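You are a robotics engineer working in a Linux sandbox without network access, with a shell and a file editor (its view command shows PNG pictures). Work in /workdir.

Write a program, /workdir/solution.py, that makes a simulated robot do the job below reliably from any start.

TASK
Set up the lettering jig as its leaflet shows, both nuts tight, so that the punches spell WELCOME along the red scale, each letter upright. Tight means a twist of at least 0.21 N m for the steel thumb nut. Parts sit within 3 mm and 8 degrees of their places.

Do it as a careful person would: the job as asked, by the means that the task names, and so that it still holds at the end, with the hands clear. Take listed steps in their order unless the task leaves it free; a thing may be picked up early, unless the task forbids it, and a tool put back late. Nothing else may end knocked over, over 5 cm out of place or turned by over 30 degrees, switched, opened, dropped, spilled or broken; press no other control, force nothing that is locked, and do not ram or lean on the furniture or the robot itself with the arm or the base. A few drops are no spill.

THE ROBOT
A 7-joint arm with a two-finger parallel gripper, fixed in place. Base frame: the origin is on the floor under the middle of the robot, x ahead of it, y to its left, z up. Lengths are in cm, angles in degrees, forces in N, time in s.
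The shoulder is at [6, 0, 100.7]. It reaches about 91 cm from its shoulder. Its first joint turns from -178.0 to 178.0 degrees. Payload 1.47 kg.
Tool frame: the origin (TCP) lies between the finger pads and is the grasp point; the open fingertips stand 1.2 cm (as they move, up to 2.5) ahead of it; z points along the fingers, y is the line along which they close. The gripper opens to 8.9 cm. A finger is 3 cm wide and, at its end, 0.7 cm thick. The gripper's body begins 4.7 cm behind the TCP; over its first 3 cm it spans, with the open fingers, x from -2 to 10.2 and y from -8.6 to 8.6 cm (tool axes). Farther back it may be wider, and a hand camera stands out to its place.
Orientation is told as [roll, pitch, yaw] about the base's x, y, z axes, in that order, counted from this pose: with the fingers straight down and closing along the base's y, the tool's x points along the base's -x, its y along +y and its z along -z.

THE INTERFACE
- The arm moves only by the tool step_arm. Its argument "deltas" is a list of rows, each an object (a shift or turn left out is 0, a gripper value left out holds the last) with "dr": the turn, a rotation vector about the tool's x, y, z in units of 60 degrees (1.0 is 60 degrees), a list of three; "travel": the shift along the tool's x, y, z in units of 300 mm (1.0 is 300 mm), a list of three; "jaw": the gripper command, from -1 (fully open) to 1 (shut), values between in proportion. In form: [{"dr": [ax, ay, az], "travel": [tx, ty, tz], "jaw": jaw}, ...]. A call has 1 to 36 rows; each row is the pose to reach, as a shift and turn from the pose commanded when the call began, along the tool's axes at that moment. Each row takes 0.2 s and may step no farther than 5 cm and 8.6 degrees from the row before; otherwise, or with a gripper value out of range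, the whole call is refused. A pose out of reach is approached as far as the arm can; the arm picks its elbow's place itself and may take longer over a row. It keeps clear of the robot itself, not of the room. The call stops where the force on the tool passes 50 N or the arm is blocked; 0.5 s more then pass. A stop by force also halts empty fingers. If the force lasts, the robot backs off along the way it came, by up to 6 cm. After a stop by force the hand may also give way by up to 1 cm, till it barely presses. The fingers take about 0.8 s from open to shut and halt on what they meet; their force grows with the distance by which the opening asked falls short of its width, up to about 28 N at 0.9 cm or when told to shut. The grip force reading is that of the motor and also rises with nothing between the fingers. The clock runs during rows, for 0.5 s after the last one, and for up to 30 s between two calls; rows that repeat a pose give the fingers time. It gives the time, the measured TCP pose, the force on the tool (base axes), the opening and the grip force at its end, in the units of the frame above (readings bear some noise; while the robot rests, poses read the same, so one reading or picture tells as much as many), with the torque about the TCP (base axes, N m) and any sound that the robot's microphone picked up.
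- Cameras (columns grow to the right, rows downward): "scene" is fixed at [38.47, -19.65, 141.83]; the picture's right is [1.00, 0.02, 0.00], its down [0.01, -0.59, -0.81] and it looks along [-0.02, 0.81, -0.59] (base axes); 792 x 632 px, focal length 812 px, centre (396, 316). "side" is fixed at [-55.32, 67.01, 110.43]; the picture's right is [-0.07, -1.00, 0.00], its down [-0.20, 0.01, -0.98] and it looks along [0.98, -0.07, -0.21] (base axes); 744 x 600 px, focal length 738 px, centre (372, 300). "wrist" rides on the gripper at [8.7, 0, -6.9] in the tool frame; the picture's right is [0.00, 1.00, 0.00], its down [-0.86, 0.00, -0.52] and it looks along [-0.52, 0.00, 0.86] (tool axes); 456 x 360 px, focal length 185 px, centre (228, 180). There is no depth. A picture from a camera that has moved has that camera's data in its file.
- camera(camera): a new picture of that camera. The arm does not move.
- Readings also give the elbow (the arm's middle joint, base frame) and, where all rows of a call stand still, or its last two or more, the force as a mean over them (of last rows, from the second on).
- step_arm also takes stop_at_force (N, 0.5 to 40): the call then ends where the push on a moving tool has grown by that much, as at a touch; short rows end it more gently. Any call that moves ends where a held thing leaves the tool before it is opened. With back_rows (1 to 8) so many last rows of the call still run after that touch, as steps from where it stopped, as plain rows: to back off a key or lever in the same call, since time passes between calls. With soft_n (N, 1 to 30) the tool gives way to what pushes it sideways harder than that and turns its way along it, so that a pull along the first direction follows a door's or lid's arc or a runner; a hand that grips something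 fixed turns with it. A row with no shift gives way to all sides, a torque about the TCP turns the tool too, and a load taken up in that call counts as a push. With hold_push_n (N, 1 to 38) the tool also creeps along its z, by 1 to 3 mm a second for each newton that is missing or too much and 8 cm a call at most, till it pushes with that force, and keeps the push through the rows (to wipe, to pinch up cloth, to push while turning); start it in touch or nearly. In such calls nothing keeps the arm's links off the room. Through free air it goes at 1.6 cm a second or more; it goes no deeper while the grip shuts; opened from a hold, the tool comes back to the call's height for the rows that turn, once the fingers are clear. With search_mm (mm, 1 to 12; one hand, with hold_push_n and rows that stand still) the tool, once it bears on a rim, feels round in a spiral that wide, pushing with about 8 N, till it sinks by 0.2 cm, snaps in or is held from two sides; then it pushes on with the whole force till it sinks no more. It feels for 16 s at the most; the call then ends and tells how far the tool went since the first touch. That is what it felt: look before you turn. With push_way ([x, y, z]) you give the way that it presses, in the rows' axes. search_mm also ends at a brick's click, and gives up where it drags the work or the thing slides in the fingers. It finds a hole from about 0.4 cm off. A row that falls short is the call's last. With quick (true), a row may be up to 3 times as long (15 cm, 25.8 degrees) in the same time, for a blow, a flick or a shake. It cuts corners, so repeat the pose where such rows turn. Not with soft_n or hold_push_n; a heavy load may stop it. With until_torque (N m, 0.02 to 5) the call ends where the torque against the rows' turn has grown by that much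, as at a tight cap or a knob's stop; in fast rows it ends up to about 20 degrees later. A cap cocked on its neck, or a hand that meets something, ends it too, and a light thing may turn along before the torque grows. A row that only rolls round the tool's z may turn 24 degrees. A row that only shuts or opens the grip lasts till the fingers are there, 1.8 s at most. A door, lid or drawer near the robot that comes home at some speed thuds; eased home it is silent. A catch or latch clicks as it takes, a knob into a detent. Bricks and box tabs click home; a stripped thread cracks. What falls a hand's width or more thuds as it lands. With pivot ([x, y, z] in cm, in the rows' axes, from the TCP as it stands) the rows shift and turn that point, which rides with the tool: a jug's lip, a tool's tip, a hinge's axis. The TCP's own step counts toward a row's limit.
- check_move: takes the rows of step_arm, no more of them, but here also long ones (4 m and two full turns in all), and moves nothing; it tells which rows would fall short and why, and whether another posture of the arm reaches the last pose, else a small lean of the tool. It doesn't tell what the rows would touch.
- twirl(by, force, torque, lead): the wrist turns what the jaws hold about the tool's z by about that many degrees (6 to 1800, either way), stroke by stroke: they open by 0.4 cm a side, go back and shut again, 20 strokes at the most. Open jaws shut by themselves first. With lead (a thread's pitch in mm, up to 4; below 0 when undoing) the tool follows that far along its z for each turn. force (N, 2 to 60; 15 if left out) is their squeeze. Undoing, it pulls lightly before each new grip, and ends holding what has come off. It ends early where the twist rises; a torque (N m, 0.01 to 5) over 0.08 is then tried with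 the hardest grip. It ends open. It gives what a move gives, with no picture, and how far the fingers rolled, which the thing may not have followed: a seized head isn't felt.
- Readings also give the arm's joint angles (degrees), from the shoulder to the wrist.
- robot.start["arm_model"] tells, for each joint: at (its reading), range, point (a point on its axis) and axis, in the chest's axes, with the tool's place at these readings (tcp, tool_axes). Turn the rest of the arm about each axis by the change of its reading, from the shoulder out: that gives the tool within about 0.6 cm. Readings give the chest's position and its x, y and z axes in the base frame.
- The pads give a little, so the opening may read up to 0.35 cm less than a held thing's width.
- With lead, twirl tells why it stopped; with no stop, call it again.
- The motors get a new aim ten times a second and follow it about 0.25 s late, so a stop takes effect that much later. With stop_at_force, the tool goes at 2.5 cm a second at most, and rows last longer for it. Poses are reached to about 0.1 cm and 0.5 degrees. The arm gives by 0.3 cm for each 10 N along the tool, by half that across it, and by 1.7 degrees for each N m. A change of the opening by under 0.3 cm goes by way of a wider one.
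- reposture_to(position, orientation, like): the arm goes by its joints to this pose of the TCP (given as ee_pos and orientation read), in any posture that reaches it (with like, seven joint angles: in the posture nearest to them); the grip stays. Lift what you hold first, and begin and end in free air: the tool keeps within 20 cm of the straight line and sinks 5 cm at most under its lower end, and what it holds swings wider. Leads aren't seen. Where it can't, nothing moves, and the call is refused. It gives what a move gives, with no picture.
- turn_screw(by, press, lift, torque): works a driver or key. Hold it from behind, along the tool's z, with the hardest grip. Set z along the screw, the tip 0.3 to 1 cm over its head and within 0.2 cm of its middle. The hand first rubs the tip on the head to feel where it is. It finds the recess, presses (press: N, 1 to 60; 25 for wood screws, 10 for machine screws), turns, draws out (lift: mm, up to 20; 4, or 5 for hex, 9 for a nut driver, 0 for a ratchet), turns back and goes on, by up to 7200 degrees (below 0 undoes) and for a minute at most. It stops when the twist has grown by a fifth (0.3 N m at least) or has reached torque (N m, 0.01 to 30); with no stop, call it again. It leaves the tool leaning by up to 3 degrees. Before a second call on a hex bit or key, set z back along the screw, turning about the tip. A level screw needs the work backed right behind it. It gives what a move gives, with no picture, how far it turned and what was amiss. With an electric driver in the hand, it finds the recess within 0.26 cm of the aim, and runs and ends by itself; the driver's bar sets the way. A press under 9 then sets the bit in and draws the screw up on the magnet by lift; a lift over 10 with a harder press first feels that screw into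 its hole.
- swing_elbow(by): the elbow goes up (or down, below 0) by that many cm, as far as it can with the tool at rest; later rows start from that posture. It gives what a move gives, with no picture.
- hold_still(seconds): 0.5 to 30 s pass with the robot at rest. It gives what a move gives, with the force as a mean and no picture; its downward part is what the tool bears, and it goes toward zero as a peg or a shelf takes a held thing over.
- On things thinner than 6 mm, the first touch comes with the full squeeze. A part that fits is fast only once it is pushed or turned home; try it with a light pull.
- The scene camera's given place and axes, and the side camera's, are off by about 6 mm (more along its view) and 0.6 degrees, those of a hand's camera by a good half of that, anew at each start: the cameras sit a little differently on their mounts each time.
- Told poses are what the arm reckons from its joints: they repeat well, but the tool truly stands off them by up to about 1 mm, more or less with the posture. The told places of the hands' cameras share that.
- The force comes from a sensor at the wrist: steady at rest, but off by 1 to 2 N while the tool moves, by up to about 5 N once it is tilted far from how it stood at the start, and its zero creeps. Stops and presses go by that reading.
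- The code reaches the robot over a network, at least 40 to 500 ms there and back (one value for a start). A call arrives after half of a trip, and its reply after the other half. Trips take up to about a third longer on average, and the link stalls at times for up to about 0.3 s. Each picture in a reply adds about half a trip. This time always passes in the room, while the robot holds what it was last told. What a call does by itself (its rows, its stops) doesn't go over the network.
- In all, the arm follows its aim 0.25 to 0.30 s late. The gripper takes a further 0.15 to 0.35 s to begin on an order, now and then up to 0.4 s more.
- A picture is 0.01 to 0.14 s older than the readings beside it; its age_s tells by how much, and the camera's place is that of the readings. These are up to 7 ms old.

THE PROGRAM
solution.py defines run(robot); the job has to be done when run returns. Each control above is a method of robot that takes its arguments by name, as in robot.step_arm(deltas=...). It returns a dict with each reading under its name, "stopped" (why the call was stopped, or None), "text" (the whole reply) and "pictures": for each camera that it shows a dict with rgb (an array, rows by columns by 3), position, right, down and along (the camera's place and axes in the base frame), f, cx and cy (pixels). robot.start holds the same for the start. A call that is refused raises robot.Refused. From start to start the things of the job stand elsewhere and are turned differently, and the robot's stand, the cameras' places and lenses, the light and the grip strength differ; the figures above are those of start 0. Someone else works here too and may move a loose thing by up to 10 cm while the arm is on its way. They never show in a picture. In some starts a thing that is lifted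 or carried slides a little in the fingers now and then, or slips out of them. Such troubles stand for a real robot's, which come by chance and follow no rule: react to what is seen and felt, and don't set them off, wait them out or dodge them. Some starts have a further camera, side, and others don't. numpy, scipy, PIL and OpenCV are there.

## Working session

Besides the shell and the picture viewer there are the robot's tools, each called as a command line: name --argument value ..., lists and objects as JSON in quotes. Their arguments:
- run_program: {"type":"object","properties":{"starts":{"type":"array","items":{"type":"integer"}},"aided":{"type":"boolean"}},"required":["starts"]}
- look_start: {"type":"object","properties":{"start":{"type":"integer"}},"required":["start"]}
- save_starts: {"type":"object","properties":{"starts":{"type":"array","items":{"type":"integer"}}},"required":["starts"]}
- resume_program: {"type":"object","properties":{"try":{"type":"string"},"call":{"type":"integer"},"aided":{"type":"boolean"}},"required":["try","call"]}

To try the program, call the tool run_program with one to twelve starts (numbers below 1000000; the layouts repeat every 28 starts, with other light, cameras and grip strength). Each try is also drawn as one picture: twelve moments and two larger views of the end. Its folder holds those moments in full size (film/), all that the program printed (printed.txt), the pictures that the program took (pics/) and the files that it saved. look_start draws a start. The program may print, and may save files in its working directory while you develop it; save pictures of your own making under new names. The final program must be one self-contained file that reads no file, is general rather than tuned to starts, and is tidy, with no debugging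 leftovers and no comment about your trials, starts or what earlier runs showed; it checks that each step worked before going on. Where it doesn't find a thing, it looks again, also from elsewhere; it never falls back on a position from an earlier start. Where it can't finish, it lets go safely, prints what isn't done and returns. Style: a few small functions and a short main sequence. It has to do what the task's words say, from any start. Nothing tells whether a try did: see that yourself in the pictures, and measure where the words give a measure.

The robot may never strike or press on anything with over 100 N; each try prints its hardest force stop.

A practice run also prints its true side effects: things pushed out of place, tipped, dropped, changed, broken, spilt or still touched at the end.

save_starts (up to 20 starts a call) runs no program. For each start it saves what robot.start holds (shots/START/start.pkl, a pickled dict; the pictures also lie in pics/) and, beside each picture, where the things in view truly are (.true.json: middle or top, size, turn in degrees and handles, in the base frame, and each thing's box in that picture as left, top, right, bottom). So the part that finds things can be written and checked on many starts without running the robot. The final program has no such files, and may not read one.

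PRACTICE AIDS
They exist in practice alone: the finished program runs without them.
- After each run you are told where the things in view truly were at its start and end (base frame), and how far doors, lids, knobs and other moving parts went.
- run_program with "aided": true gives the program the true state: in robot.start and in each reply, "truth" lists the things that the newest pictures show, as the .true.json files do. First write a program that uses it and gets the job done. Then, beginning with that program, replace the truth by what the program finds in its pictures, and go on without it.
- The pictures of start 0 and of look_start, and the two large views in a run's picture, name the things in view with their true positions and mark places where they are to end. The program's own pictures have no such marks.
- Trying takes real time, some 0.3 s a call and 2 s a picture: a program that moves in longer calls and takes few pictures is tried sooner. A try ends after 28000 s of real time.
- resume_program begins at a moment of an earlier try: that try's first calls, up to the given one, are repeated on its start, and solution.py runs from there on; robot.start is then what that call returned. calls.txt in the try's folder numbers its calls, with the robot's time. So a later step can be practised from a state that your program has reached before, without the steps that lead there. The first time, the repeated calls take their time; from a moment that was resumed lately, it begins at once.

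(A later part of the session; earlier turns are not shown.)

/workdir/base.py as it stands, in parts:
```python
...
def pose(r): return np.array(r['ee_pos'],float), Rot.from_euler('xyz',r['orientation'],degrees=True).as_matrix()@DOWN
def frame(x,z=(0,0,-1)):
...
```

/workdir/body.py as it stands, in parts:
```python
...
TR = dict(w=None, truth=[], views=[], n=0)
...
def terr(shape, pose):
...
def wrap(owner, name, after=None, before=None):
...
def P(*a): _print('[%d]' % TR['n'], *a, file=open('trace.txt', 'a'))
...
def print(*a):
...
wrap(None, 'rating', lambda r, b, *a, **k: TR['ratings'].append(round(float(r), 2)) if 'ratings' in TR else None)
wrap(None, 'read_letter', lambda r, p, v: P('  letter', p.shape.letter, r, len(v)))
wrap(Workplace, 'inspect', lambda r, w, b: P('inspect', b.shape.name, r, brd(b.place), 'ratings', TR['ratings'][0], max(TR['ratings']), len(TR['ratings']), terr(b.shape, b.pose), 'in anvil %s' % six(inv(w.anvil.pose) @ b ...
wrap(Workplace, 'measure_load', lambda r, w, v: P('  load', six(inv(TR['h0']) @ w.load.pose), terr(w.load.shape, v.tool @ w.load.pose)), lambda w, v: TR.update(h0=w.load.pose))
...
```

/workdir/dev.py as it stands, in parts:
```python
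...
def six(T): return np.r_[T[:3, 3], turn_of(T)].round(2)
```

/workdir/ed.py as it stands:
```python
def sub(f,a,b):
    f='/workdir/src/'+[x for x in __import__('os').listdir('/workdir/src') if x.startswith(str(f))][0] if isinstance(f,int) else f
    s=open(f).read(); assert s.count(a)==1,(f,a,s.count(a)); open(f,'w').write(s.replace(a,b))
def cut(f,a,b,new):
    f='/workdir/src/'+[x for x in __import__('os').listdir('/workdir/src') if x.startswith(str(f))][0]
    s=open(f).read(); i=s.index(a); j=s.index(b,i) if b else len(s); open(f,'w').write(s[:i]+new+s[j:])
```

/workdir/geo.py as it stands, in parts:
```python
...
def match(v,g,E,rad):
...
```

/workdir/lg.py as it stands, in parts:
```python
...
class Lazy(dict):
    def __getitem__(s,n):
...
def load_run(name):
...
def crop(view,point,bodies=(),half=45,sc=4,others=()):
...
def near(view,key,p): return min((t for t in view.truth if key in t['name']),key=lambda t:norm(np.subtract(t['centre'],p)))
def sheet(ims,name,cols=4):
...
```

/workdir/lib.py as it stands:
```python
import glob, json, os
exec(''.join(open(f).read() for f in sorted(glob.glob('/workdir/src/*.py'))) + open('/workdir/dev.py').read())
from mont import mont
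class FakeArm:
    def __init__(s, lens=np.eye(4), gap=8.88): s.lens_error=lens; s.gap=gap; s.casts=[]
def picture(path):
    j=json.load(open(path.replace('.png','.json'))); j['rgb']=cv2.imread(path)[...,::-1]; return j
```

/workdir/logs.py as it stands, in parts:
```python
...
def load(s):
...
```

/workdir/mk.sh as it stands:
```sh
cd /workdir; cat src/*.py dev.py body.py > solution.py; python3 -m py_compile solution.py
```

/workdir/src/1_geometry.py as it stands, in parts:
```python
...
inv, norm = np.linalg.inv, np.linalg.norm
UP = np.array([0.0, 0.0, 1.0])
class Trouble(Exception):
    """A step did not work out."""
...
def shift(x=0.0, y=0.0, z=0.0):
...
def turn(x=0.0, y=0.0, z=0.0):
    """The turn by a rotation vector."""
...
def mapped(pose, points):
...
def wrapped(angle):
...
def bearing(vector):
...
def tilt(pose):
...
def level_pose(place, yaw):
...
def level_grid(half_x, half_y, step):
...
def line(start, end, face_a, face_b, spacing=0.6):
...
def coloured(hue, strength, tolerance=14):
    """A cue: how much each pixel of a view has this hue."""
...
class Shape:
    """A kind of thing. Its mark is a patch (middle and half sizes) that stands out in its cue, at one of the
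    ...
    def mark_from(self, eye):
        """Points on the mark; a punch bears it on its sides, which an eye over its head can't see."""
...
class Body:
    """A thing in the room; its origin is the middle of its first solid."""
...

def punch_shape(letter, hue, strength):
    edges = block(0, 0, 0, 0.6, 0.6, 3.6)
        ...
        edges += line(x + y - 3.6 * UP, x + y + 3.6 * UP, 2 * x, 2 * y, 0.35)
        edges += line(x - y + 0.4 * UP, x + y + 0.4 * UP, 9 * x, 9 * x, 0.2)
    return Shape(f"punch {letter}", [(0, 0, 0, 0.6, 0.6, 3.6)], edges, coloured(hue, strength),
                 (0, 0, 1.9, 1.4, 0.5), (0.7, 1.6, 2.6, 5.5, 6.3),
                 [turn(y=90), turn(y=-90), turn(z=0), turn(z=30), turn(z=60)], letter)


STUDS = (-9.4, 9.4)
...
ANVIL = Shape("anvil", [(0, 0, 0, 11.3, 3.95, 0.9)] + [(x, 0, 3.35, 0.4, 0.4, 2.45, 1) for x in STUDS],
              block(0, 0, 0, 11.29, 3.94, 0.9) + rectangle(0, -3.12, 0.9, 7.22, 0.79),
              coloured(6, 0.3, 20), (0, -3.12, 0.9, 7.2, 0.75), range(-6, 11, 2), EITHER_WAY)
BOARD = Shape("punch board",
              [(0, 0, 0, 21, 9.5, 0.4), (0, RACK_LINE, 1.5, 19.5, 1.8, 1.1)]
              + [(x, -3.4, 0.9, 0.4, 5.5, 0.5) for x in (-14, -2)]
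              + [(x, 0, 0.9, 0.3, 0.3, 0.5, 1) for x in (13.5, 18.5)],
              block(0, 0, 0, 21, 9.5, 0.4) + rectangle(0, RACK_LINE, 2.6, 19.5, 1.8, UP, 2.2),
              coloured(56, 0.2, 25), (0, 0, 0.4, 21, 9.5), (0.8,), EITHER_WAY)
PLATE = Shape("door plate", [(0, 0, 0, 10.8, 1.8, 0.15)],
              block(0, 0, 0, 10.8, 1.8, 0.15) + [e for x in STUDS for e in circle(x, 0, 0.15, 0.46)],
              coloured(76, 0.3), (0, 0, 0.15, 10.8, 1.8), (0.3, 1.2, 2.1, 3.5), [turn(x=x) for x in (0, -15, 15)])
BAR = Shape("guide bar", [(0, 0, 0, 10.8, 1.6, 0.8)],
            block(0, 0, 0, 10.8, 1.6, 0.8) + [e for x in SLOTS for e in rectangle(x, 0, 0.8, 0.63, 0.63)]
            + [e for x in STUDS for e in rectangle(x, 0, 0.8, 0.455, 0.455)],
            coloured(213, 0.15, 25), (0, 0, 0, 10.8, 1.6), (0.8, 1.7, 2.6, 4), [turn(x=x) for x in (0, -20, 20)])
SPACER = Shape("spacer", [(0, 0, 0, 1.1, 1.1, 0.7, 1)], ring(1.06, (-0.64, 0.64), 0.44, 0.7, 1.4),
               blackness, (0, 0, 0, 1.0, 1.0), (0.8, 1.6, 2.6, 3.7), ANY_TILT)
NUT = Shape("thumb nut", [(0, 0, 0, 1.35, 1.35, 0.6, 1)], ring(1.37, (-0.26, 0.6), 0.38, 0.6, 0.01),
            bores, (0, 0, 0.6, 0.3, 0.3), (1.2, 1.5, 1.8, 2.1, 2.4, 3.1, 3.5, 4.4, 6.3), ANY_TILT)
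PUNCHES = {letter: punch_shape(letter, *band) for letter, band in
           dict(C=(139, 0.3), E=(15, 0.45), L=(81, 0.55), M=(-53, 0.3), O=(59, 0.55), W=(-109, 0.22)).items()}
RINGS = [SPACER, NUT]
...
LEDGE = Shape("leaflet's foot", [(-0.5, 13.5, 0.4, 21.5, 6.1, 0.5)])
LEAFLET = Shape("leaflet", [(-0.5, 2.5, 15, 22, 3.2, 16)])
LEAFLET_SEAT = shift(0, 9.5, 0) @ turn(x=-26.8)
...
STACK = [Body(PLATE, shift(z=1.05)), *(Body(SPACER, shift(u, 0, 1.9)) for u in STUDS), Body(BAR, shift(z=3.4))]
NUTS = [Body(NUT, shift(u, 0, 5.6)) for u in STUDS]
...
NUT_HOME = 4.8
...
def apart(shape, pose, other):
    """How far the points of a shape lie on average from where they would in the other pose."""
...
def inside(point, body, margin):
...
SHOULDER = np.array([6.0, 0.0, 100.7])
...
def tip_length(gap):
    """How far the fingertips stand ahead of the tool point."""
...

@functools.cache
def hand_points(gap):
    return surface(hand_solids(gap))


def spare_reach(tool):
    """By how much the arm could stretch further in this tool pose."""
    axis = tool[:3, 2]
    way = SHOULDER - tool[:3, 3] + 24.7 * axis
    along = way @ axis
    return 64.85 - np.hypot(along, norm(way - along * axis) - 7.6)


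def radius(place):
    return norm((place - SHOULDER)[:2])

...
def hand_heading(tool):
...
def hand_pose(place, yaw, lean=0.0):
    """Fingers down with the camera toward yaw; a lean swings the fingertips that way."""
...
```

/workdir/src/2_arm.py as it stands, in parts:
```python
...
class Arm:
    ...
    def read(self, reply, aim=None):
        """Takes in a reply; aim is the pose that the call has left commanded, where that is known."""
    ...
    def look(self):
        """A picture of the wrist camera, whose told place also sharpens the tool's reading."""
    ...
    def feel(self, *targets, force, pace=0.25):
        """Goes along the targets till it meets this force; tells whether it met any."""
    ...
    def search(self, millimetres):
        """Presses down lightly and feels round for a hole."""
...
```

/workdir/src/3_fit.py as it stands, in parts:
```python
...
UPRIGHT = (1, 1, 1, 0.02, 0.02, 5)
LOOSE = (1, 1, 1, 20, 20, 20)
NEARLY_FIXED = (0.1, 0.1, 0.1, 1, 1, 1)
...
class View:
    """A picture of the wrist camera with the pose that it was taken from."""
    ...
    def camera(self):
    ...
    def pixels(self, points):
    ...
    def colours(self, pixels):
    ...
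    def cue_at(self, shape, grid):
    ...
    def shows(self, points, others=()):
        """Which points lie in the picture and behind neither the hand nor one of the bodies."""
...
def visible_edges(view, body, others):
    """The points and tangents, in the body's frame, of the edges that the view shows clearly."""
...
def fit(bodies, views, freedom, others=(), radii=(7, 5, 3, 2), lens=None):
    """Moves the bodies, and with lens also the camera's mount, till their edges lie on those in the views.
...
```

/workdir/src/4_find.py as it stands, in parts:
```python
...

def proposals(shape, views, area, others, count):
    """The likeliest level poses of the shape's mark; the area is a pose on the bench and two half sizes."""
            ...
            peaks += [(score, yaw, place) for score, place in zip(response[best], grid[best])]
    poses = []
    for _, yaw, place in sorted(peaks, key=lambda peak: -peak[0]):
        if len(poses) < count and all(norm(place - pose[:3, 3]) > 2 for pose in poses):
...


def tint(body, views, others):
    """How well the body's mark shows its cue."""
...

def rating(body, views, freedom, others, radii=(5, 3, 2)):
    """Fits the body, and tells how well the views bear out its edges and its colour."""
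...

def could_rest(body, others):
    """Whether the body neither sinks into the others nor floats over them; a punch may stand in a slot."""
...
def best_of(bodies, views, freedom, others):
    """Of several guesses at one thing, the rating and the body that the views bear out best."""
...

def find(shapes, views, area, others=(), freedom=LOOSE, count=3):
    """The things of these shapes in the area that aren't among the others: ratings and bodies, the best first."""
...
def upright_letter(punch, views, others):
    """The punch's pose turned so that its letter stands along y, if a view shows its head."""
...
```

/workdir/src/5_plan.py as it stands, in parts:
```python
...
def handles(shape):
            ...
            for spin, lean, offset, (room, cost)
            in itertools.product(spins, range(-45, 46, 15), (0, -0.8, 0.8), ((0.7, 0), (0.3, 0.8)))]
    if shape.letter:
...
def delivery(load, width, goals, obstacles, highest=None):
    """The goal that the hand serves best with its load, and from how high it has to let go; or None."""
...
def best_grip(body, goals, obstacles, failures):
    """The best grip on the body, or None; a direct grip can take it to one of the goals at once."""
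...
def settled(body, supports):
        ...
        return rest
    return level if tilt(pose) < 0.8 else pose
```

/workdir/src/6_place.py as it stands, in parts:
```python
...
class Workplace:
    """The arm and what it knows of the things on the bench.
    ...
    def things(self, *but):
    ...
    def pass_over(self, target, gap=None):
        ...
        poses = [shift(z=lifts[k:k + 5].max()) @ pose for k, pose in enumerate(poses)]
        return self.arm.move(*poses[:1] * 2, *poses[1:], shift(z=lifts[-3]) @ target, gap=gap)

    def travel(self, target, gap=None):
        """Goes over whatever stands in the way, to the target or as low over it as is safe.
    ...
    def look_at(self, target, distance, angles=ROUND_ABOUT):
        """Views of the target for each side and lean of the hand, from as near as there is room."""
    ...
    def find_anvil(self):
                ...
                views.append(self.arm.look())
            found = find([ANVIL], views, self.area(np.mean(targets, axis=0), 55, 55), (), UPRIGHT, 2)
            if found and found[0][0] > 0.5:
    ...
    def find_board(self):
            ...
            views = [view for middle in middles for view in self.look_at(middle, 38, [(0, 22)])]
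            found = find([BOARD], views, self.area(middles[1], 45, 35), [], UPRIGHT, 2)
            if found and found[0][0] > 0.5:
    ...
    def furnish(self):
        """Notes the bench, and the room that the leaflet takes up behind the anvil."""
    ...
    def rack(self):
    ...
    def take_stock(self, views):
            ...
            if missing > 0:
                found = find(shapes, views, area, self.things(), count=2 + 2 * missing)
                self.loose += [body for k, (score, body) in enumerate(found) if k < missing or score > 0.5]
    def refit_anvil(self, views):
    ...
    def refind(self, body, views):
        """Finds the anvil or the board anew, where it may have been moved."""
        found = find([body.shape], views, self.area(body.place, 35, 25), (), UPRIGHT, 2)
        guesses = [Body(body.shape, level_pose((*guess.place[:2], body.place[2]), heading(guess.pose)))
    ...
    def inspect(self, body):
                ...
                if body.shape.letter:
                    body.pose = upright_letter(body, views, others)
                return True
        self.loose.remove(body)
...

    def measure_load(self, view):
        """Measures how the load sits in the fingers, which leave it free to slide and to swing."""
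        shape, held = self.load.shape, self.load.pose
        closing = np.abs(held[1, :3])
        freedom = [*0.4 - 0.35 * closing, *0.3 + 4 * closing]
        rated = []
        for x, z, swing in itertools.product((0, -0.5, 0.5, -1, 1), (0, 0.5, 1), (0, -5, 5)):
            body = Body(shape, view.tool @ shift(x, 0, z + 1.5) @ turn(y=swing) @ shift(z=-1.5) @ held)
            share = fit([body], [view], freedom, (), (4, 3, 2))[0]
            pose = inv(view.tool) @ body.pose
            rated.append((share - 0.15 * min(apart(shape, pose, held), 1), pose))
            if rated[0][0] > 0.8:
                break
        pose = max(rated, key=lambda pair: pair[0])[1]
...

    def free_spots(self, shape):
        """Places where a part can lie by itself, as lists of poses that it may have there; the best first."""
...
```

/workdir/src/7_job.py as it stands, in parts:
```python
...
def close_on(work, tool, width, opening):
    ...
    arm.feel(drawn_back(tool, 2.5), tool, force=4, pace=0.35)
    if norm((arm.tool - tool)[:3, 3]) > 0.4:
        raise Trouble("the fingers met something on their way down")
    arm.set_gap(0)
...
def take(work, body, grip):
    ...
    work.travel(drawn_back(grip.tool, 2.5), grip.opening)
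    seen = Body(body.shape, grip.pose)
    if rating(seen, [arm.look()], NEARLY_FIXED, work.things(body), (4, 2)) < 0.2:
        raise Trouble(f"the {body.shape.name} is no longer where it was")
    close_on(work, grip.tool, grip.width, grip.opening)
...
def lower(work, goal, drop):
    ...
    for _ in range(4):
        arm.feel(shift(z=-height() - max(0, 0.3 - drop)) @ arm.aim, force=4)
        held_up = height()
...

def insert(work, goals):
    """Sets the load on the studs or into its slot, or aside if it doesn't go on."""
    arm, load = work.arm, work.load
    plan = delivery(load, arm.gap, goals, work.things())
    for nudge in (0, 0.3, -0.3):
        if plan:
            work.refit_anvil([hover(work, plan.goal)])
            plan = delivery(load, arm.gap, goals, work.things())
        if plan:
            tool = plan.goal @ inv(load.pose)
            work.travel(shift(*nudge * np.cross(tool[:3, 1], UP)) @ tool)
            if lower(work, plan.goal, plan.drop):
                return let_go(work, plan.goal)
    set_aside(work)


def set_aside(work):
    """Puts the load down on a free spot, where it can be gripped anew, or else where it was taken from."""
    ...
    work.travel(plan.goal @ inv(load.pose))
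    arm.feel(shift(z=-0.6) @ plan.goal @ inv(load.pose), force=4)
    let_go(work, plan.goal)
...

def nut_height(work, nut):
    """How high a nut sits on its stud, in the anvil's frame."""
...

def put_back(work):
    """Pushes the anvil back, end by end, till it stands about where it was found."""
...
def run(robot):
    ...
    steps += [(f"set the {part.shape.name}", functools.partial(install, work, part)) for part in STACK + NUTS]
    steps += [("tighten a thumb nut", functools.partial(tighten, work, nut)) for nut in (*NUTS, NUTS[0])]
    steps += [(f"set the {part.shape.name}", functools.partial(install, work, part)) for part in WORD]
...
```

View /workdir/pics/a.png

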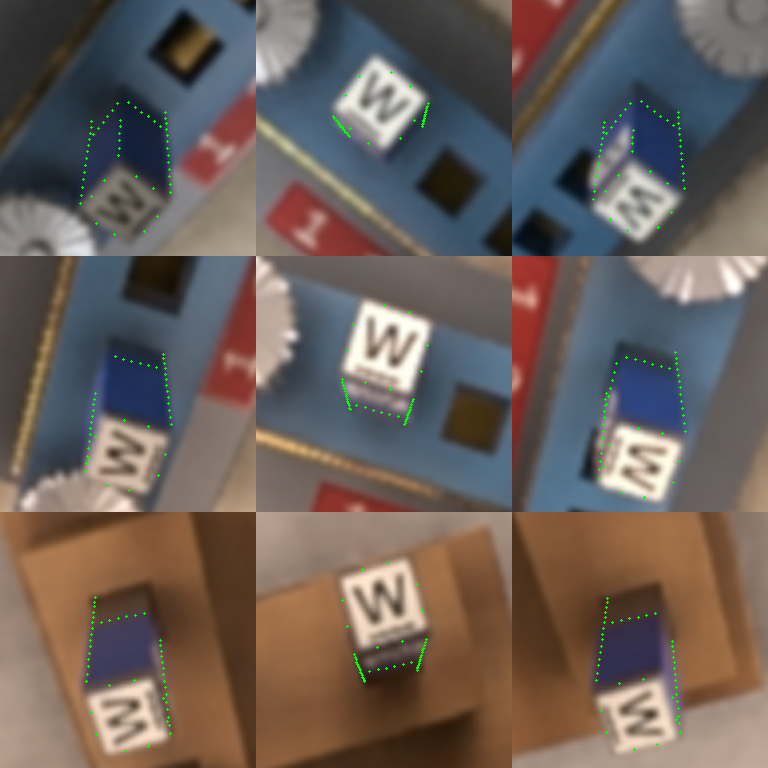

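```bash
cd /workdir && grep -v "refind\|search" runs/029_start27/trace.txt | awk -F'[][]' '$2>195 && $2<245' | cut -c1-165; grep -h "inspect\|stock" runs/029_start13/trace.txt | awk -F'[][]' '$2>120 && $2<155' | cut -c1-200;  grep -h "inspect\|stock\|grip" runs/029_start26/trace.txt | awk -F'[][]' '$2>135 && $2<235' | cut -c1-165; cat > t28.py <<'E'
from lg import *
ims=[]
for s,n,key,p in ((27,217,'nut',(38.4,60,76)),(13,127,'spacer',(65.5,38.8,75.1)),(26,149,'nut',(49.5,10.8,75.2))):
    D,home,B=load_run(f'029_start{s}'); vs=[D[i] for i in sorted(D) if n-6<i<=n]
    print(near(vs[-1],key,p)); ims+=[crop(v,p,half=70,sc=2) for v in vs]
sheet(ims,'pics/a.png',3)
E
python3 t28.py
```

```text
[199]   closed gap 2.64 off [-0.03  0.04 -0.1 ] F [ 0.2 -0.3  2. ] hover [0.72]
[202]   load [-0.37  0.03 -0.57  0.02 -5.12  0.01] err[-0.37 -0.37 -0.56] tilt 5/0
[202]   anvil 1 [-0.  0.  0.] share 0.80 err[-0.06 -0.03 -0.01] tilt 0/0
[204]   lower True drop 0.00 [ 0.1  -0.03  0.28  0.1  -0.02  0.02] F [ 0.4 -0.3 -0.6]
[211]   anvil 3 [-0.08  0.09  0.6 ] share 0.73 err[-0.05  0.09 -0.01] tilt 0/0
[217]   anvil 3 [-0.03 -0.06 -0.32] share 0.56 err[-0.12  0.07 -0.01] tilt 0/0
[217] inspect thumb nut True [-25.3  13.6   1.8] ratings 0.02 0.65 458 err[-0.14  0.01  0.18] tilt 61/129 
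[217] grip thumb nut None
[217] grip thumb nut None
[217] >>> Trouble: the fingers have no room at the thumb nut.
[241]   anvil 12 [-0.01 -0.    0.02] share 0.64 
[241] stock -CEELM-OW [('cer', -25.4, 7.5, 2.0, 58)]
[241] >>> Trouble: no thumb nut is to be seen.
[121] inspect spacer True [-43.7   2.8   2.4] ratings 0.89 0.89 1 err[-0.08  0.   -0.05] tilt 1/0 in anvil [ -9.38  -0.02   1.91  -0.64  -0.55 -49.61]
[127] inspect spacer True [14.7 10.3  0.8] ratings 0.91 0.91 1 err[-0.12 -0.06  0.09] tilt 32/32 
[151] stock -CEELM-OW [('bar', -34.0, -6.9, 0.5, 0), ('cer', 14.7, 10.2, 0.8, 33), ('nut', 7.7, 2.3, 1.2, 4), ('nut', 14.7, -6.2, 1.2, 1)]
[143] inspect thumb nut True [-45.2   2.9   6.1] ratings 0.87 0.87 1 err[-0.03  0.03  0.06] tilt 5/0 in anvil [ -9.5   -0.03   5.67   2.26   4.8  -37.69]
[149] inspect thumb nut False [ 5.6 19.7  0.1] ratings 0.15 0.44 229 err[12.84 29.12 -0.74] tilt 24/45 
[173] stock -CEELM-OW []
[197] stock -CEELM-OW []
[221] stock -CEELM-OW [('nut', 17.0, -10.1, 0.9, 47)]
[227] inspect thumb nut True [ 17.  -10.1   0.9] ratings 0.73 0.73 1 err[-0.07 -0.04  0.05] tilt 48/45 
[227] grip thumb nut cost 1.74 direct True open 4.1 lean 3 wrist 29 spare 28.6 hold [-0.25  0.    2.27] cpu 1
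{'name': 'steel thumb nut', 'centre': [38.4, 60.0, 76.0], 'size': [2.9, 2.9, 1.3], 'yaw': -145.0, 'tilt': 129, 'foot_top_z': [74.2, 77.9]}
{'name': 'black spacer', 'centre': [65.5, 38.8, 75.1], 'size': [2.2, 2.2, 1.4], 'yaw': -138.0, 'tilt': 32, 'foot_top_z': [73.9, 76.4]}
{'name': 'steel thumb nut', 'centre': [49.5, 10.8, 75.2], 'size': [2.9, 2.9, 1.3], 'yaw': 84.0, 'tilt': 45, 'foot_top_z': [73.3, 77.0]}
```

View /workdir/pics/a.png

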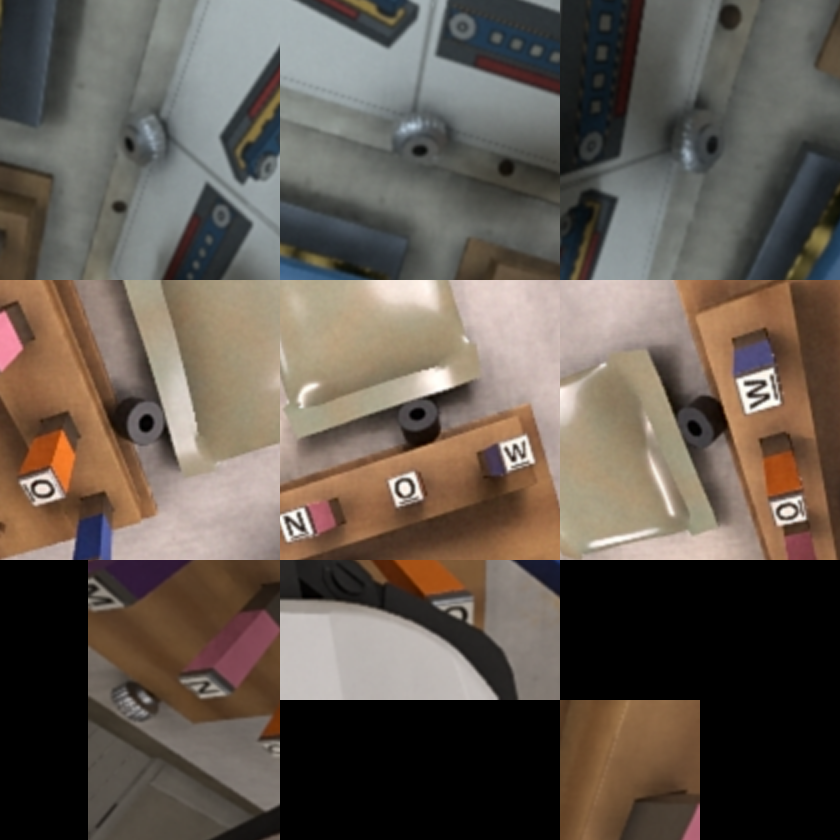

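```bash
cd /workdir && grep -h "  load" runs/029_*/trace.txt | awk -F'[][]' '{split($4,a," "); if (a[1]^2+a[3]^2>0.06) print}' | cut -c1-110; cat >> lg.py <<'E'
def world(name,upto=27,k=9):
    D,home,B=load_run(name); w=Workplace.__new__(Workplace); w.arm=D.arm; w.furniture,w.loose,w.mounted,w.failures=[],[],[],[]; w.load=None
    w.anvil,w.board,w.home=Body(ANVIL,home),Body(BOARD,B),home; w.furnish(); w.loose=w.rack()
    return w,D,[D[n] for n in [n for n in sorted(D) if n<=upto][-k:]]
E
cat > t29.py <<'E'
from lg import *
for upto,k in ((27,9),(173,12),(197,12)):
    w,D,vs=world('029_start26',upto,k); p=np.array([49.5,10.8,75.2])
    area=w.area(mapped(w.board.pose,(-10,1,0)),45,18)
    print([ (round(norm(m[:3,3]-p),1)) for m in proposals(NUT,vs,area,w.things(),14)])
    g=mapped(level_pose(p,0)@shift(z=0.4),level_grid(1,1,.1)); print([round(float(v.cue_at(NUT,g).max()),2) if v.shows(p[None])[0] else None for v in vs])
    s,b=best_of([Body(NUT,level_pose(p,0)@st) for st in NUT.stances],vs,LOOSE,w.things()); print(s,b.place-p,tilt(b.pose),tint(b,vs,w.things()))
E
python3 t29.py
```

```text
[166]   load [-0.21  0.03 -0.13 -0.02  1.9  -0.01] err[-0.13 -0.11 -0.15] tilt 2/0
[212]   load [-0.25  0.06 -0.02 -0.01 -0.27 -0.  ] err[-0.21  0.    0.1 ] tilt 0/0
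[202]   load [-0.37  0.03 -0.57  0.02 -5.12  0.01] err[-0.37 -0.37 -0.56] tilt 5/0
[186]   load [ 0.06  0.01 -0.27 -0.01  0.1   0.  ] err[-0.11  0.09  0.18] tilt 0/1
[np.float64(5.3), np.float64(42.2), np.float64(25.0), np.float64(14.5), np.float64(15.1), np.float64(6.4), np.float64(31.4), np.float64(22.2), np.float64(31.3), np.float64(31.6), np.float64(22.4), np.float64(4.1), np.float64(59.1), np.float64(30.7)]
[None, None, None, None, None, None, 0.97, 0.82, 0.98]
0.7295483634585426 [-0.13  0.    0.01] 46.14696523884527 0.5792686
[np.float64(68.5), np.float64(67.1), np.float64(49.4), np.float64(59.0), np.float64(54.6), np.float64(22.7), np.float64(56.5), np.float64(64.5), np.float64(58.5), np.float64(48.8), np.float64(43.5), np.float64(0.8), np.float64(66.8), np.float64(65.6)]
[None, None, 1.0, None, None, None, 1.0, 1.0, 0.97, 0.99, 0.87, 0.91]
0.6997320141111102 [-0.14 -0.03  0.03] 43.545630162141435 0.5029738
[np.float64(59.2), np.float64(60.4), np.float64(75.4), np.float64(1.6), np.float64(1.8), np.float64(42.6), np.float64(37.4), np.float64(22.2), np.float64(56.6), np.float64(42.8), np.float64(65.4), np.float64(44.3), np.float64(73.0), np.float64(74.4)]
[None, 0.98, None, 0.73, None, None, None, None, 0.99, 0.86, 0.93, None]
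0.6697018277042914 [-0.14 -0.    0.05] 44.67993464146561 0.4832724
```

```bash
cd /workdir && cat > t30.py <<'E'
from lg import *
import re
SH={'plate':PLATE,'bar':BAR,'spacer':SPACER,'nut':NUT,'punch':PUNCHES['W']}
out=[]
for name in sorted(os.path.basename(os.path.dirname(p)) for p in glob.glob('runs/029_*/log.pkl')):
    D,home,B=load_run(name); first=False
    for l in open(f'runs/{name}/trace.txt'):
        m=re.match(r'\[(\d+)\]\s+(\w+) (.*)',l)
        if not m: continue
        n=int(m[1])
        if m[2]=='grip' and 'hold' in l:
            key=[k for k in SH if k in l][0]; hold=[float(x) for x in re.search(r'hold \[(.*?)\]',l)[1].split()]; first=True
        if m[2]=='load' and first and sum(o[0]==name and o[2]==key for o in out)<2:
            first=False; v=D[n]; t=near(v,key,v.tool[:3,3]); sh=SH[key]
            R=inv(v.tool)@level_pose((0,0,0),hand_heading(v.tool) if sh.round else min([t['yaw']+90*i for i in range(4)],key=lambda y:abs(wrapped(y-hand_heading(v.tool))))); R[:3,3]=hold
            out.append((name,n,key,R,dict.__getitem__(D,n)[:2],D.arm.lens_error,D.arm.casts[:14],mapped(inv(v.tool),t['centre'])))
pickle.dump(out,open('hand.pkl','wb'))
E
python3 t30.py; cat > t31.py <<'E'
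from lg import *
for name,n,key,R,(p,g),L,casts,true in pickle.load(open('hand.pkl','rb')):
    if key!='nut': continue
    arm=FakeArm(L,g); arm.casts=list(casts); v=View(p,arm); s=''
    for dx,dz in ((0,0),(.4,0),(-.4,0),(0,-.4),(.8,0),(0,-.8)):
        b=Body(NUT,v.tool@shift(dx,0,dz)@R); sh=fit([b],[v],(.15,.05,.15,.3,1,.3),(),(4,3,2))[0]
        d=(inv(v.tool)@b.pose)[:3,3]-R[:3,3]; s+=' | %.2f %5.2f %5.2f'%(sh,d[0],d[2])
    print(name[9:],n,(true-R[:3,3]).round(2),s)
E
python3 t31.py
```

```text
0 178 [-0.12 -0.05 -0.12]  | 0.80 -0.10 -0.14 | 0.27  0.51  0.07 | 0.82 -0.29  0.01 | 0.78  0.03 -0.27 | 0.33  0.72 -0.06 | 0.31 -0.09 -0.87
0 200 [-0.08 -0.03  0.08]  | 0.84 -0.01  0.06 | 0.79  0.16 -0.10 | 0.25 -0.49 -0.11 | 0.26 -0.11 -0.51 | 0.25  0.85  0.08 | 0.30  0.07 -0.73
21 142 [-0.07  0.06 -0.1 ]  | 0.79 -0.00 -0.01 | 0.71  0.18 -0.18 | 0.71 -0.21  0.18 | 0.75  0.18 -0.19 | 0.32  0.92  0.06 | 0.30 -0.04 -0.80
21 166 [-0.08  0.06 -0.04]  | 0.75 -0.08 -0.02 | 0.20  0.32 -0.09 | 0.79 -0.24  0.14 | 0.74  0.08 -0.18 | 0.26  0.92  0.03 | 0.44 -0.12 -0.84
22 246 [-0.17 -0.08 -0.  ]  | 0.71 -0.12 -0.06 | 0.26  0.55  0.03 | 0.72 -0.28  0.09 | 0.65  0.04 -0.23 | 0.47  0.88  0.02 | 0.31 -0.10 -0.83
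22 270 [-0.14 -0.09  0.25]  | 0.83  0.01  0.12 | 0.72  0.20 -0.07 | 0.17 -0.42  0.01 | 0.18 -0.05 -0.47 | 0.26  0.85  0.03 | 0.33 -0.00 -0.78
24 212 [-0.24  0.14  0.17]  | 0.71 -0.13 -0.07 | 0.21  0.53  0.11 | 0.78 -0.29  0.07 | 0.78  0.02 -0.23 | 0.31  0.72 -0.05 | 0.42  0.02 -0.99
24 236 [-0.23  0.12  0.11]  | 0.85 -0.16 -0.14 | 0.27  0.50  0.13 | 0.80 -0.36  0.03 | 0.84 -0.01 -0.27 | 0.16  0.83  0.00 | 0.31 -0.07 -0.86
26 132 [ 0.08 -0.03 -0.08]  | 0.83 -0.07 -0.09 | 0.25  0.54  0.12 | 0.81 -0.25  0.08 | 0.86  0.11 -0.26 | 0.37  0.77  0.03 | 0.40 -0.07 -0.85
26 234 [-0.04  0.09  0.05]  | 0.58 -0.00 -0.02 | 0.16  0.42 -0.00 | 0.51 -0.22  0.15 | 0.39  0.17 -0.27 | 0.28  0.84  0.03 | 0.17  0.06 -0.73
27 178 [ 0.05  0.06 -0.01]  | 0.88 -0.12 -0.04 | 0.21  0.48  0.07 | 0.86 -0.29  0.11 | 0.78  0.06 -0.21 | 0.18  0.83  0.02 | 0.25 -0.03 -0.82
27 202 [0.15 0.11 0.14]  | 0.51  0.04  0.10 | 0.51  0.27 -0.04 | 0.21 -0.25  0.12 | 0.21  0.09 -0.31 | 0.23  0.84  0.03 | 0.23 -0.03 -0.84
3 186 [0.   0.12 0.4 ]  | 0.91  0.12  0.17 | 0.76  0.28  0.00 | 0.36 -0.45 -0.07 | 0.44 -0.09 -0.45 | 0.26  0.92  0.11 | 0.42  0.05 -0.73
3 341 [ 0.08  0.04 -0.03]  | 0.83 -0.07 -0.09 | 0.28  0.51  0.12 | 0.80 -0.25  0.07 | 0.74  0.09 -0.27 | 0.28  0.84 -0.00 | 0.38 -0.03 -0.87
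```

```bash
cd /workdir && python3 - <<'E'
from ed import *
sub(1,'''        edges += line(x - y + 0.4 * UP, x + y + 0.4 * UP, 9 * x, 9 * x, 0.2)
''','''        edges += line(x - y + 0.4 * UP, x + y + 0.4 * UP, 9 * x, 9 * x, 0.3)
        edges += line(x - y + 3.6 * UP, x + y + 3.6 * UP, 9 * UP, 9 * x, 0.2)
''')
sub(1,'def punch_shape(letter, hue, strength):','def punch_shape(letter, *band):')
sub(1,'coloured(hue, strength),','coloured(*band),')
sub(1,'W=(-109, 0.22))','W=(-111, 0.22, 24))')
sub(1,'(0.7, 1.6, 2.6, 5.5, 6.3)','(0.7, 1.6, 2.6, 5.5, 6.5)')
sub(1,'''LEAFLET = Shape("leaflet", [(-0.5, 2.5, 15, 22, 3.2, 16)])''','''LEAFLET = Shape("leaflet", [(-0.5, 2.5, 2, 22, 2.5, 3), (-0.5, 2.5, 18, 22, 3.2, 13)])''')
cut(4,'def rating','def could_rest','''def read_letter(punch, views, others):
    """How well the punch's head shows its letter, underlined and upright, for each quarter turn of its frame."""
    middle, scores = mapped(punch.pose, [(0, 0, 3.6)]), []
    for view in views:
        ray = view.camera[:3, 3] - middle[0]
        if ray @ punch.pose[:3, 2] > 0.5 * norm(ray) and view.shows(middle, [b for b in others if b is not punch])[0]:
            grid = mapped(punch.pose @ shift(z=3.6), level_grid(0.64, 0.64, 0.04)[::-1])
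            head = view.colours(view.pixels(grid)).mean(2)
            scores.append([cv2.matchTemplate(np.rot90(head, -quarter).copy(), label(punch.shape.letter),
                                             cv2.TM_CCOEFF_NORMED).max() for quarter in range(4)])
    return np.mean(scores, axis=0) if scores else np.zeros(4)


def rating(body, views, freedom, others, radii=(5, 3, 2)):
    """Fits the body, and tells how well the views bear out its edges, and its colour or its letter."""
    share = fit([body], views, freedom, others, radii)[0]
    legible = 5 * read_letter(body, views, others).max() - 2.5 if body.shape.letter else 0
    return share * min(1, max(legible, 2 * tint(body, views, others)))


''')
sub(4,'def read_letter(punch, views, others):','''@functools.cache
def label(letter):
    """The look of a punch's head: the letter over a line."""
    glyph = np.zeros((200, 200), np.uint8)
    cv2.putText(glyph, letter, (30, 160), cv2.FONT_HERSHEY_SIMPLEX, 5, 255, 18)
    x, y, width, height = cv2.boundingRect(glyph)
    half = min(round(9 * width / height), 11)
    sample = np.ones((27, 25), np.float32)
    sample[3:21, 12 - half:13 + half] -= cv2.resize(glyph[y:y + height, x:x + width], (2 * half + 1, 18),
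                                                    interpolation=cv2.INTER_AREA) / 255
    sample[24:26, 4:21] = 0
    return cv2.GaussianBlur(sample, (0, 0), 1.3)


def read_letter(punch, views, others):''')
cut(4,'def find(',None,'''def find(shapes, views, area, others=(), freedom=LOOSE, wanted=1):
    """The things of these shapes in the area that aren't among the others: ratings and bodies, the best first."""
    marks = [[mark @ inv(shift(*shape.mark[:3])) for mark in proposals(shape, views, area, others)] for shape in shapes]
    found = []
    for mark in itertools.chain(*itertools.zip_longest(*marks)):
        if mark is not None and sum(score > 0.65 for score, _ in found) < wanted:
            score, body = best_of([Body(shape, mark @ shift(*shape.mark[:3]) @ stance @ inv(shift(*shape.mark[:3])))
                                   for shape in shapes for stance in shape.stances], views, freedom, others)
            rivals = [pair for pair in found if inside(body.place, pair[1], 1)]
            if score > max([0.3, *(pair[0] for pair in rivals)]):
                found = [pair for pair in found if pair not in rivals] + [(score, body)]
    return sorted(found, key=lambda pair: -pair[0])
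''')
cut(4,'    marks = [[mark','            rivals =','''    marks = [[(mark, shift(*shape.mark[:3])) for mark in proposals(shape, views, area, others)] for shape in shapes]
    found = []
    for mark, seat in filter(None, itertools.chain(*itertools.zip_longest(*marks))):
        if sum(score > 0.65 for score, _ in found) < wanted:
            guesses = [Body(shape, mark @ stance @ inv(seat)) for shape in shapes for stance in shape.stances]
            score, body = best_of(guesses, views, freedom, others)
''')
sub(4,'def proposals(shape, views, area, others, count):','def proposals(shape, views, area, others):')
sub(4,'''    poses = []
''','''    poses, count = [], 20 if shape.round else 4
''')
sub(6,'55, 55), (), UPRIGHT, 2)','55, 55), (), UPRIGHT)')
sub(6,'45, 35), [], UPRIGHT, 2)','45, 35), (), UPRIGHT)')
sub(6,'35, 25), (), UPRIGHT, 2)','35, 25), (), UPRIGHT)')
sub(6,'count=2 + 2 * missing)','wanted=missing)')
sub(6,'''                    body.pose = upright_letter(body, views, others)
''','''                    body.pose = body.pose @ turn(z=90 * np.argmax(read_letter(body, views, others)))
''')
sub(6,'shift(z=lifts[-3]) @ target, gap=gap)','*[shift(z=lifts[-3]) @ target] * 3, gap=gap)')
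cut(6,'    def measure_load','    def free_spots','''    def measure_load(self, view):
        """Measures how the load sits in the fingers, which leave it free to slide and to swing."""
        shape, held = self.load.shape, self.load.pose
        closing = np.abs(held[1, :3])
        freedom = [*0.2 - 0.15 * closing, *0.3 + closing]
        rated = []
        for x, z, swing in itertools.product((0, -0.5, 0.5, -1, 1), (0, 0.5, 1, -0.5), (0, -5, 5)):
            if not rated or rated[0][0] < 0.75:
                body = Body(shape, view.tool @ shift(x, 0, z + 1.5) @ turn(y=swing) @ shift(z=-1.5) @ held)
                rated.append((fit([body], [view], freedom, (), (4, 3, 2))[0] - 0.2 * bool(rated), body))
        self.load.pose = inv(view.tool) @ max(rated, key=lambda pair: pair[0])[1].pose

''')
sub(5,'range(-45, 46, 15), (0','np.arange(-45, 46, 7.5 if shape.round else 15), (0')
sub(5,'level if tilt(pose) < 0.8 else pose','level if tilt(pose) < (3 if body.shape.letter else 0.8) else pose')
sub(7,'''    if norm((arm.tool - tool)[:3, 3]) > 0.4:
        raise Trouble("the fingers met''','''    if norm((arm.tool - tool)[:3, 3]) > 0.7:
        raise Trouble("the fingers met''')
sub(7,'''    seen = Body(body.shape, grip.pose)
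    if rating(seen, [arm.look()], NEARLY_FIXED, work.things(body), (4, 2)) < 0.2:
''','''    view, seen, others = arm.look(), Body(body.shape, grip.pose), work.things(body)
    in_sight = view.shows(mapped(seen.pose, seen.shape.mark_from(UP + (9, 0, 0))), others).mean() > 0.7
    if in_sight and rating(seen, [view], NEARLY_FIXED, others, (4, 2)) < 0.2:
''')
sub(7,'''view.shows(mapped(seen.pose, seen.shape.mark_from(UP + (9, 0, 0))), others).mean() > 0.7''','''len(visible_edges(view, seen, others)[0]) > 0.7 * len(visible_edges(view, seen, ())[0])''')
sub(7,'shift(z=-height() - max(0, 0.3 - drop)) @ arm.aim','shift(z=-height() - (1 if drop < 0.2 else 0)) @ arm.aim')
cut(7,'def insert','def set_aside','''def insert(work, goals):
    """Sets the load on the studs or into its slot; it is set aside if it doesn't go on, or is a nut that has slid."""
    arm, load, gripped = work.arm, work.load, work.load.pose
    plan = delivery(load, arm.gap, goals, work.things())
    for nudge in (0, 0.3, -0.3) if plan else ():
        work.refit_anvil([hover(work, plan.goal)])
        if load.shape is NUT and apart(NUT, load.pose, gripped) > 0.4:
            break
        plan = delivery(load, arm.gap, goals, work.things()) or plan
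        tool = plan.goal @ inv(load.pose)
        work.travel(shift(*nudge * np.cross(tool[:3, 1], UP)) @ tool)
        if lower(work, plan.goal, plan.drop):
            return let_go(work, plan.goal)
    set_aside(work)


''')
sub(7,'arm.feel(shift(z=-0.6) @ plan.goal','arm.feel(shift(z=-1) @ plan.goal')
cut(7,'def nut_height','def put_back','''def over_stud(work, stud, height, gap):
    """The upright hand with its fingertips round a stud, at that height in the anvil's frame."""
    place = mapped(work.anvil.pose, (stud, 0, height + tip_length(gap)))
    return hand_pose(place, bearing(place - SHOULDER))


def nut_height(work, stud):
    """How high the nut sits on a stud, felt with a fingertip on each side."""
    tool = over_stud(work, stud, NUT_HOME + NUT.half[2], 1.8)
    work.travel(tool, 1.8)
    if not work.arm.feel(shift(z=-0.6) @ tool, force=3, pace=0.15):
        raise Trouble("there is no thumb nut on the stud")
    return NUT_HOME + (work.arm.tool - tool)[2, 3]


def tighten(work, stud):
    """Runs a nut down its stud till it takes the torque, and checks that it bears on the bar."""
    arm = work.arm
    work.refit_anvil(work.look_at(mapped(work.anvil.pose, (stud, 0, NUT_HOME)), 15))
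    tool = over_stud(work, stud, nut_height(work, stud) - 0.2, 2.7)
    work.travel(tool, 4.2)
    arm.feel(tool, force=4)
    if norm((arm.tool - tool)[:3, 3]) > 0.4:
        raise Trouble("the fingers do not get round the thumb nut")
    for _ in range(6):
        arm.read(arm.robot.twirl(by=720, force=15, torque=0.33, lead=1.25))
        if arm.stopped:
            break
    if "torque" not in (arm.stopped or "") or nut_height(work, stud) > NUT_HOME + 0.3:
        raise Trouble("the thumb nut is not tight")


''')
sub(7,'functools.partial(tighten, work, nut)) for nut in (*NUTS, NUTS[0])]','functools.partial(tighten, work, u)) for u in (*STUDS, STUDS[0])]')
sub('/workdir/body.py',"wrap(None, 'read_letter', lambda r, p, v: P('  letter', p.shape.letter, r, len(v)))","wrap(None, 'read_letter', lambda r, *a: TR.update(letter=r))")
sub('/workdir/body.py',"terr(b.shape, b.pose), 'in anvil","terr(b.shape, b.pose), TR.get('letter') if b.shape.letter else '', 'in anvil")
E
sh mk.sh; cat > t32.py <<'E'
from lg import *
for s,n,sh in ((13,127,SPACER),(27,217,NUT)):
    w,D,vs=world(f'029_start{s}',n,3); v=vs[-1]; t=near(v,sh.name[-3:],mapped(v.camera,(0,-4,14.5)))
    sc,b=best_of([Body(sh,level_pose(t['centre'],0)@st) for st in sh.stances],vs,LOOSE,w.things()); w.mounted=STACK[:2]
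    if s==13: w.anvil.pose=w.anvil.pose@shift(1,-3.2,0)@turn(z=16)
    t0=time.time(); g=best_grip(b,[w.anvil.pose@shift(9.4,0,1.9)@f for f in sh.turns],w.things(),[])
    print(s,sc,tilt(b.pose),g and 'cost %.2f %s open %.1f lean %.0f hold %s'%(g.cost,g.direct,g.opening,180-tilt(g.tool),six(inv(g.tool)@g.pose)[:3]),'%.1fs'%(time.time()-t0))
for s in (26,24,0):
    w,D,vs=world(f'029_start{s}'); t0=time.time(); w.take_stock(vs); print(s,''.join(b.shape.letter or '-' for b in w.loose[:9]),[(b.shape.name[-3:],*mapped(inv(w.board.pose),b.place).round(1).tolist()) for b in w.loose[9:]],'%.0fs'%(time.time()-t0))
for s,n in ((21,251),(3,425),(24,551)):
    w,D,vs=world(f'029_start{s}',n,3); t=near(vs[-1],'blue letter',(0,0,0)); b=Body(PUNCHES['W'],level_pose(t['centre'],t['yaw'])); print(rating(b,vs,LOOSE,[]),read_letter(b,vs,[]), [read_letter(Body(b.shape,b.pose@turn(z=90*q)),vs,[]).argmax() for q in range(4)])
E
python3 t32.py
```

```text
13 0.917758340318802 32.25315180391311 cost 2.31 True open 2.8 lean 6 hold [-0.53  0.    2.17] 0.8s
27 0.5674715950375512 65.16821236739793 cost 3.53 True open 3.3 lean 35 hold [0.51 0.   2.37] 1.7s
26 -CEELM-OW [('ate', -8.0, -6.6, 1.6), ('bar', -8.0, -0.1, 2.2), ('cer', -25.0, -7.4, 0.3), ('cer', 12.2, -9.2, 1.2), ('nut', -7.6, -13.9, 0.4), ('nut', 17.0, -10.1, 0.8)] 12s
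24 -CEELM-OW [('ate', -8.0, -6.7, 1.7), ('bar', -7.4, -3.0, 2.2), ('cer', 1.4, -12.5, 0.3), ('nut', -2.8, 3.2, 1.1), ('nut', 8.3, -1.5, 1.1), ('cer', 11.5, -10.4, 0.8)] 14s
0 -CEELM-OW [('ate', -8.0, -6.6, 1.7), ('bar', -2.2, -1.4, 2.3), ('cer', 13.5, 0.0, 1.1), ('cer', 11.7, -10.4, 0.8), ('nut', -7.0, -12.9, 0.4), ('nut', 11.7, -6.0, 1.2)] 5s
0.5854367862346201 [0.81 0.42 0.37 0.43] [np.int64(0), np.int64(3), np.int64(2), np.int64(1)]
0.5933025139422456 [0.79 0.41 0.38 0.37] [np.int64(0), np.int64(3), np.int64(2), np.int64(1)]
0.7137422742952412 [0.85 0.47 0.43 0.4 ] [np.int64(0), np.int64(3), np.int64(2), np.int64(1)]
```

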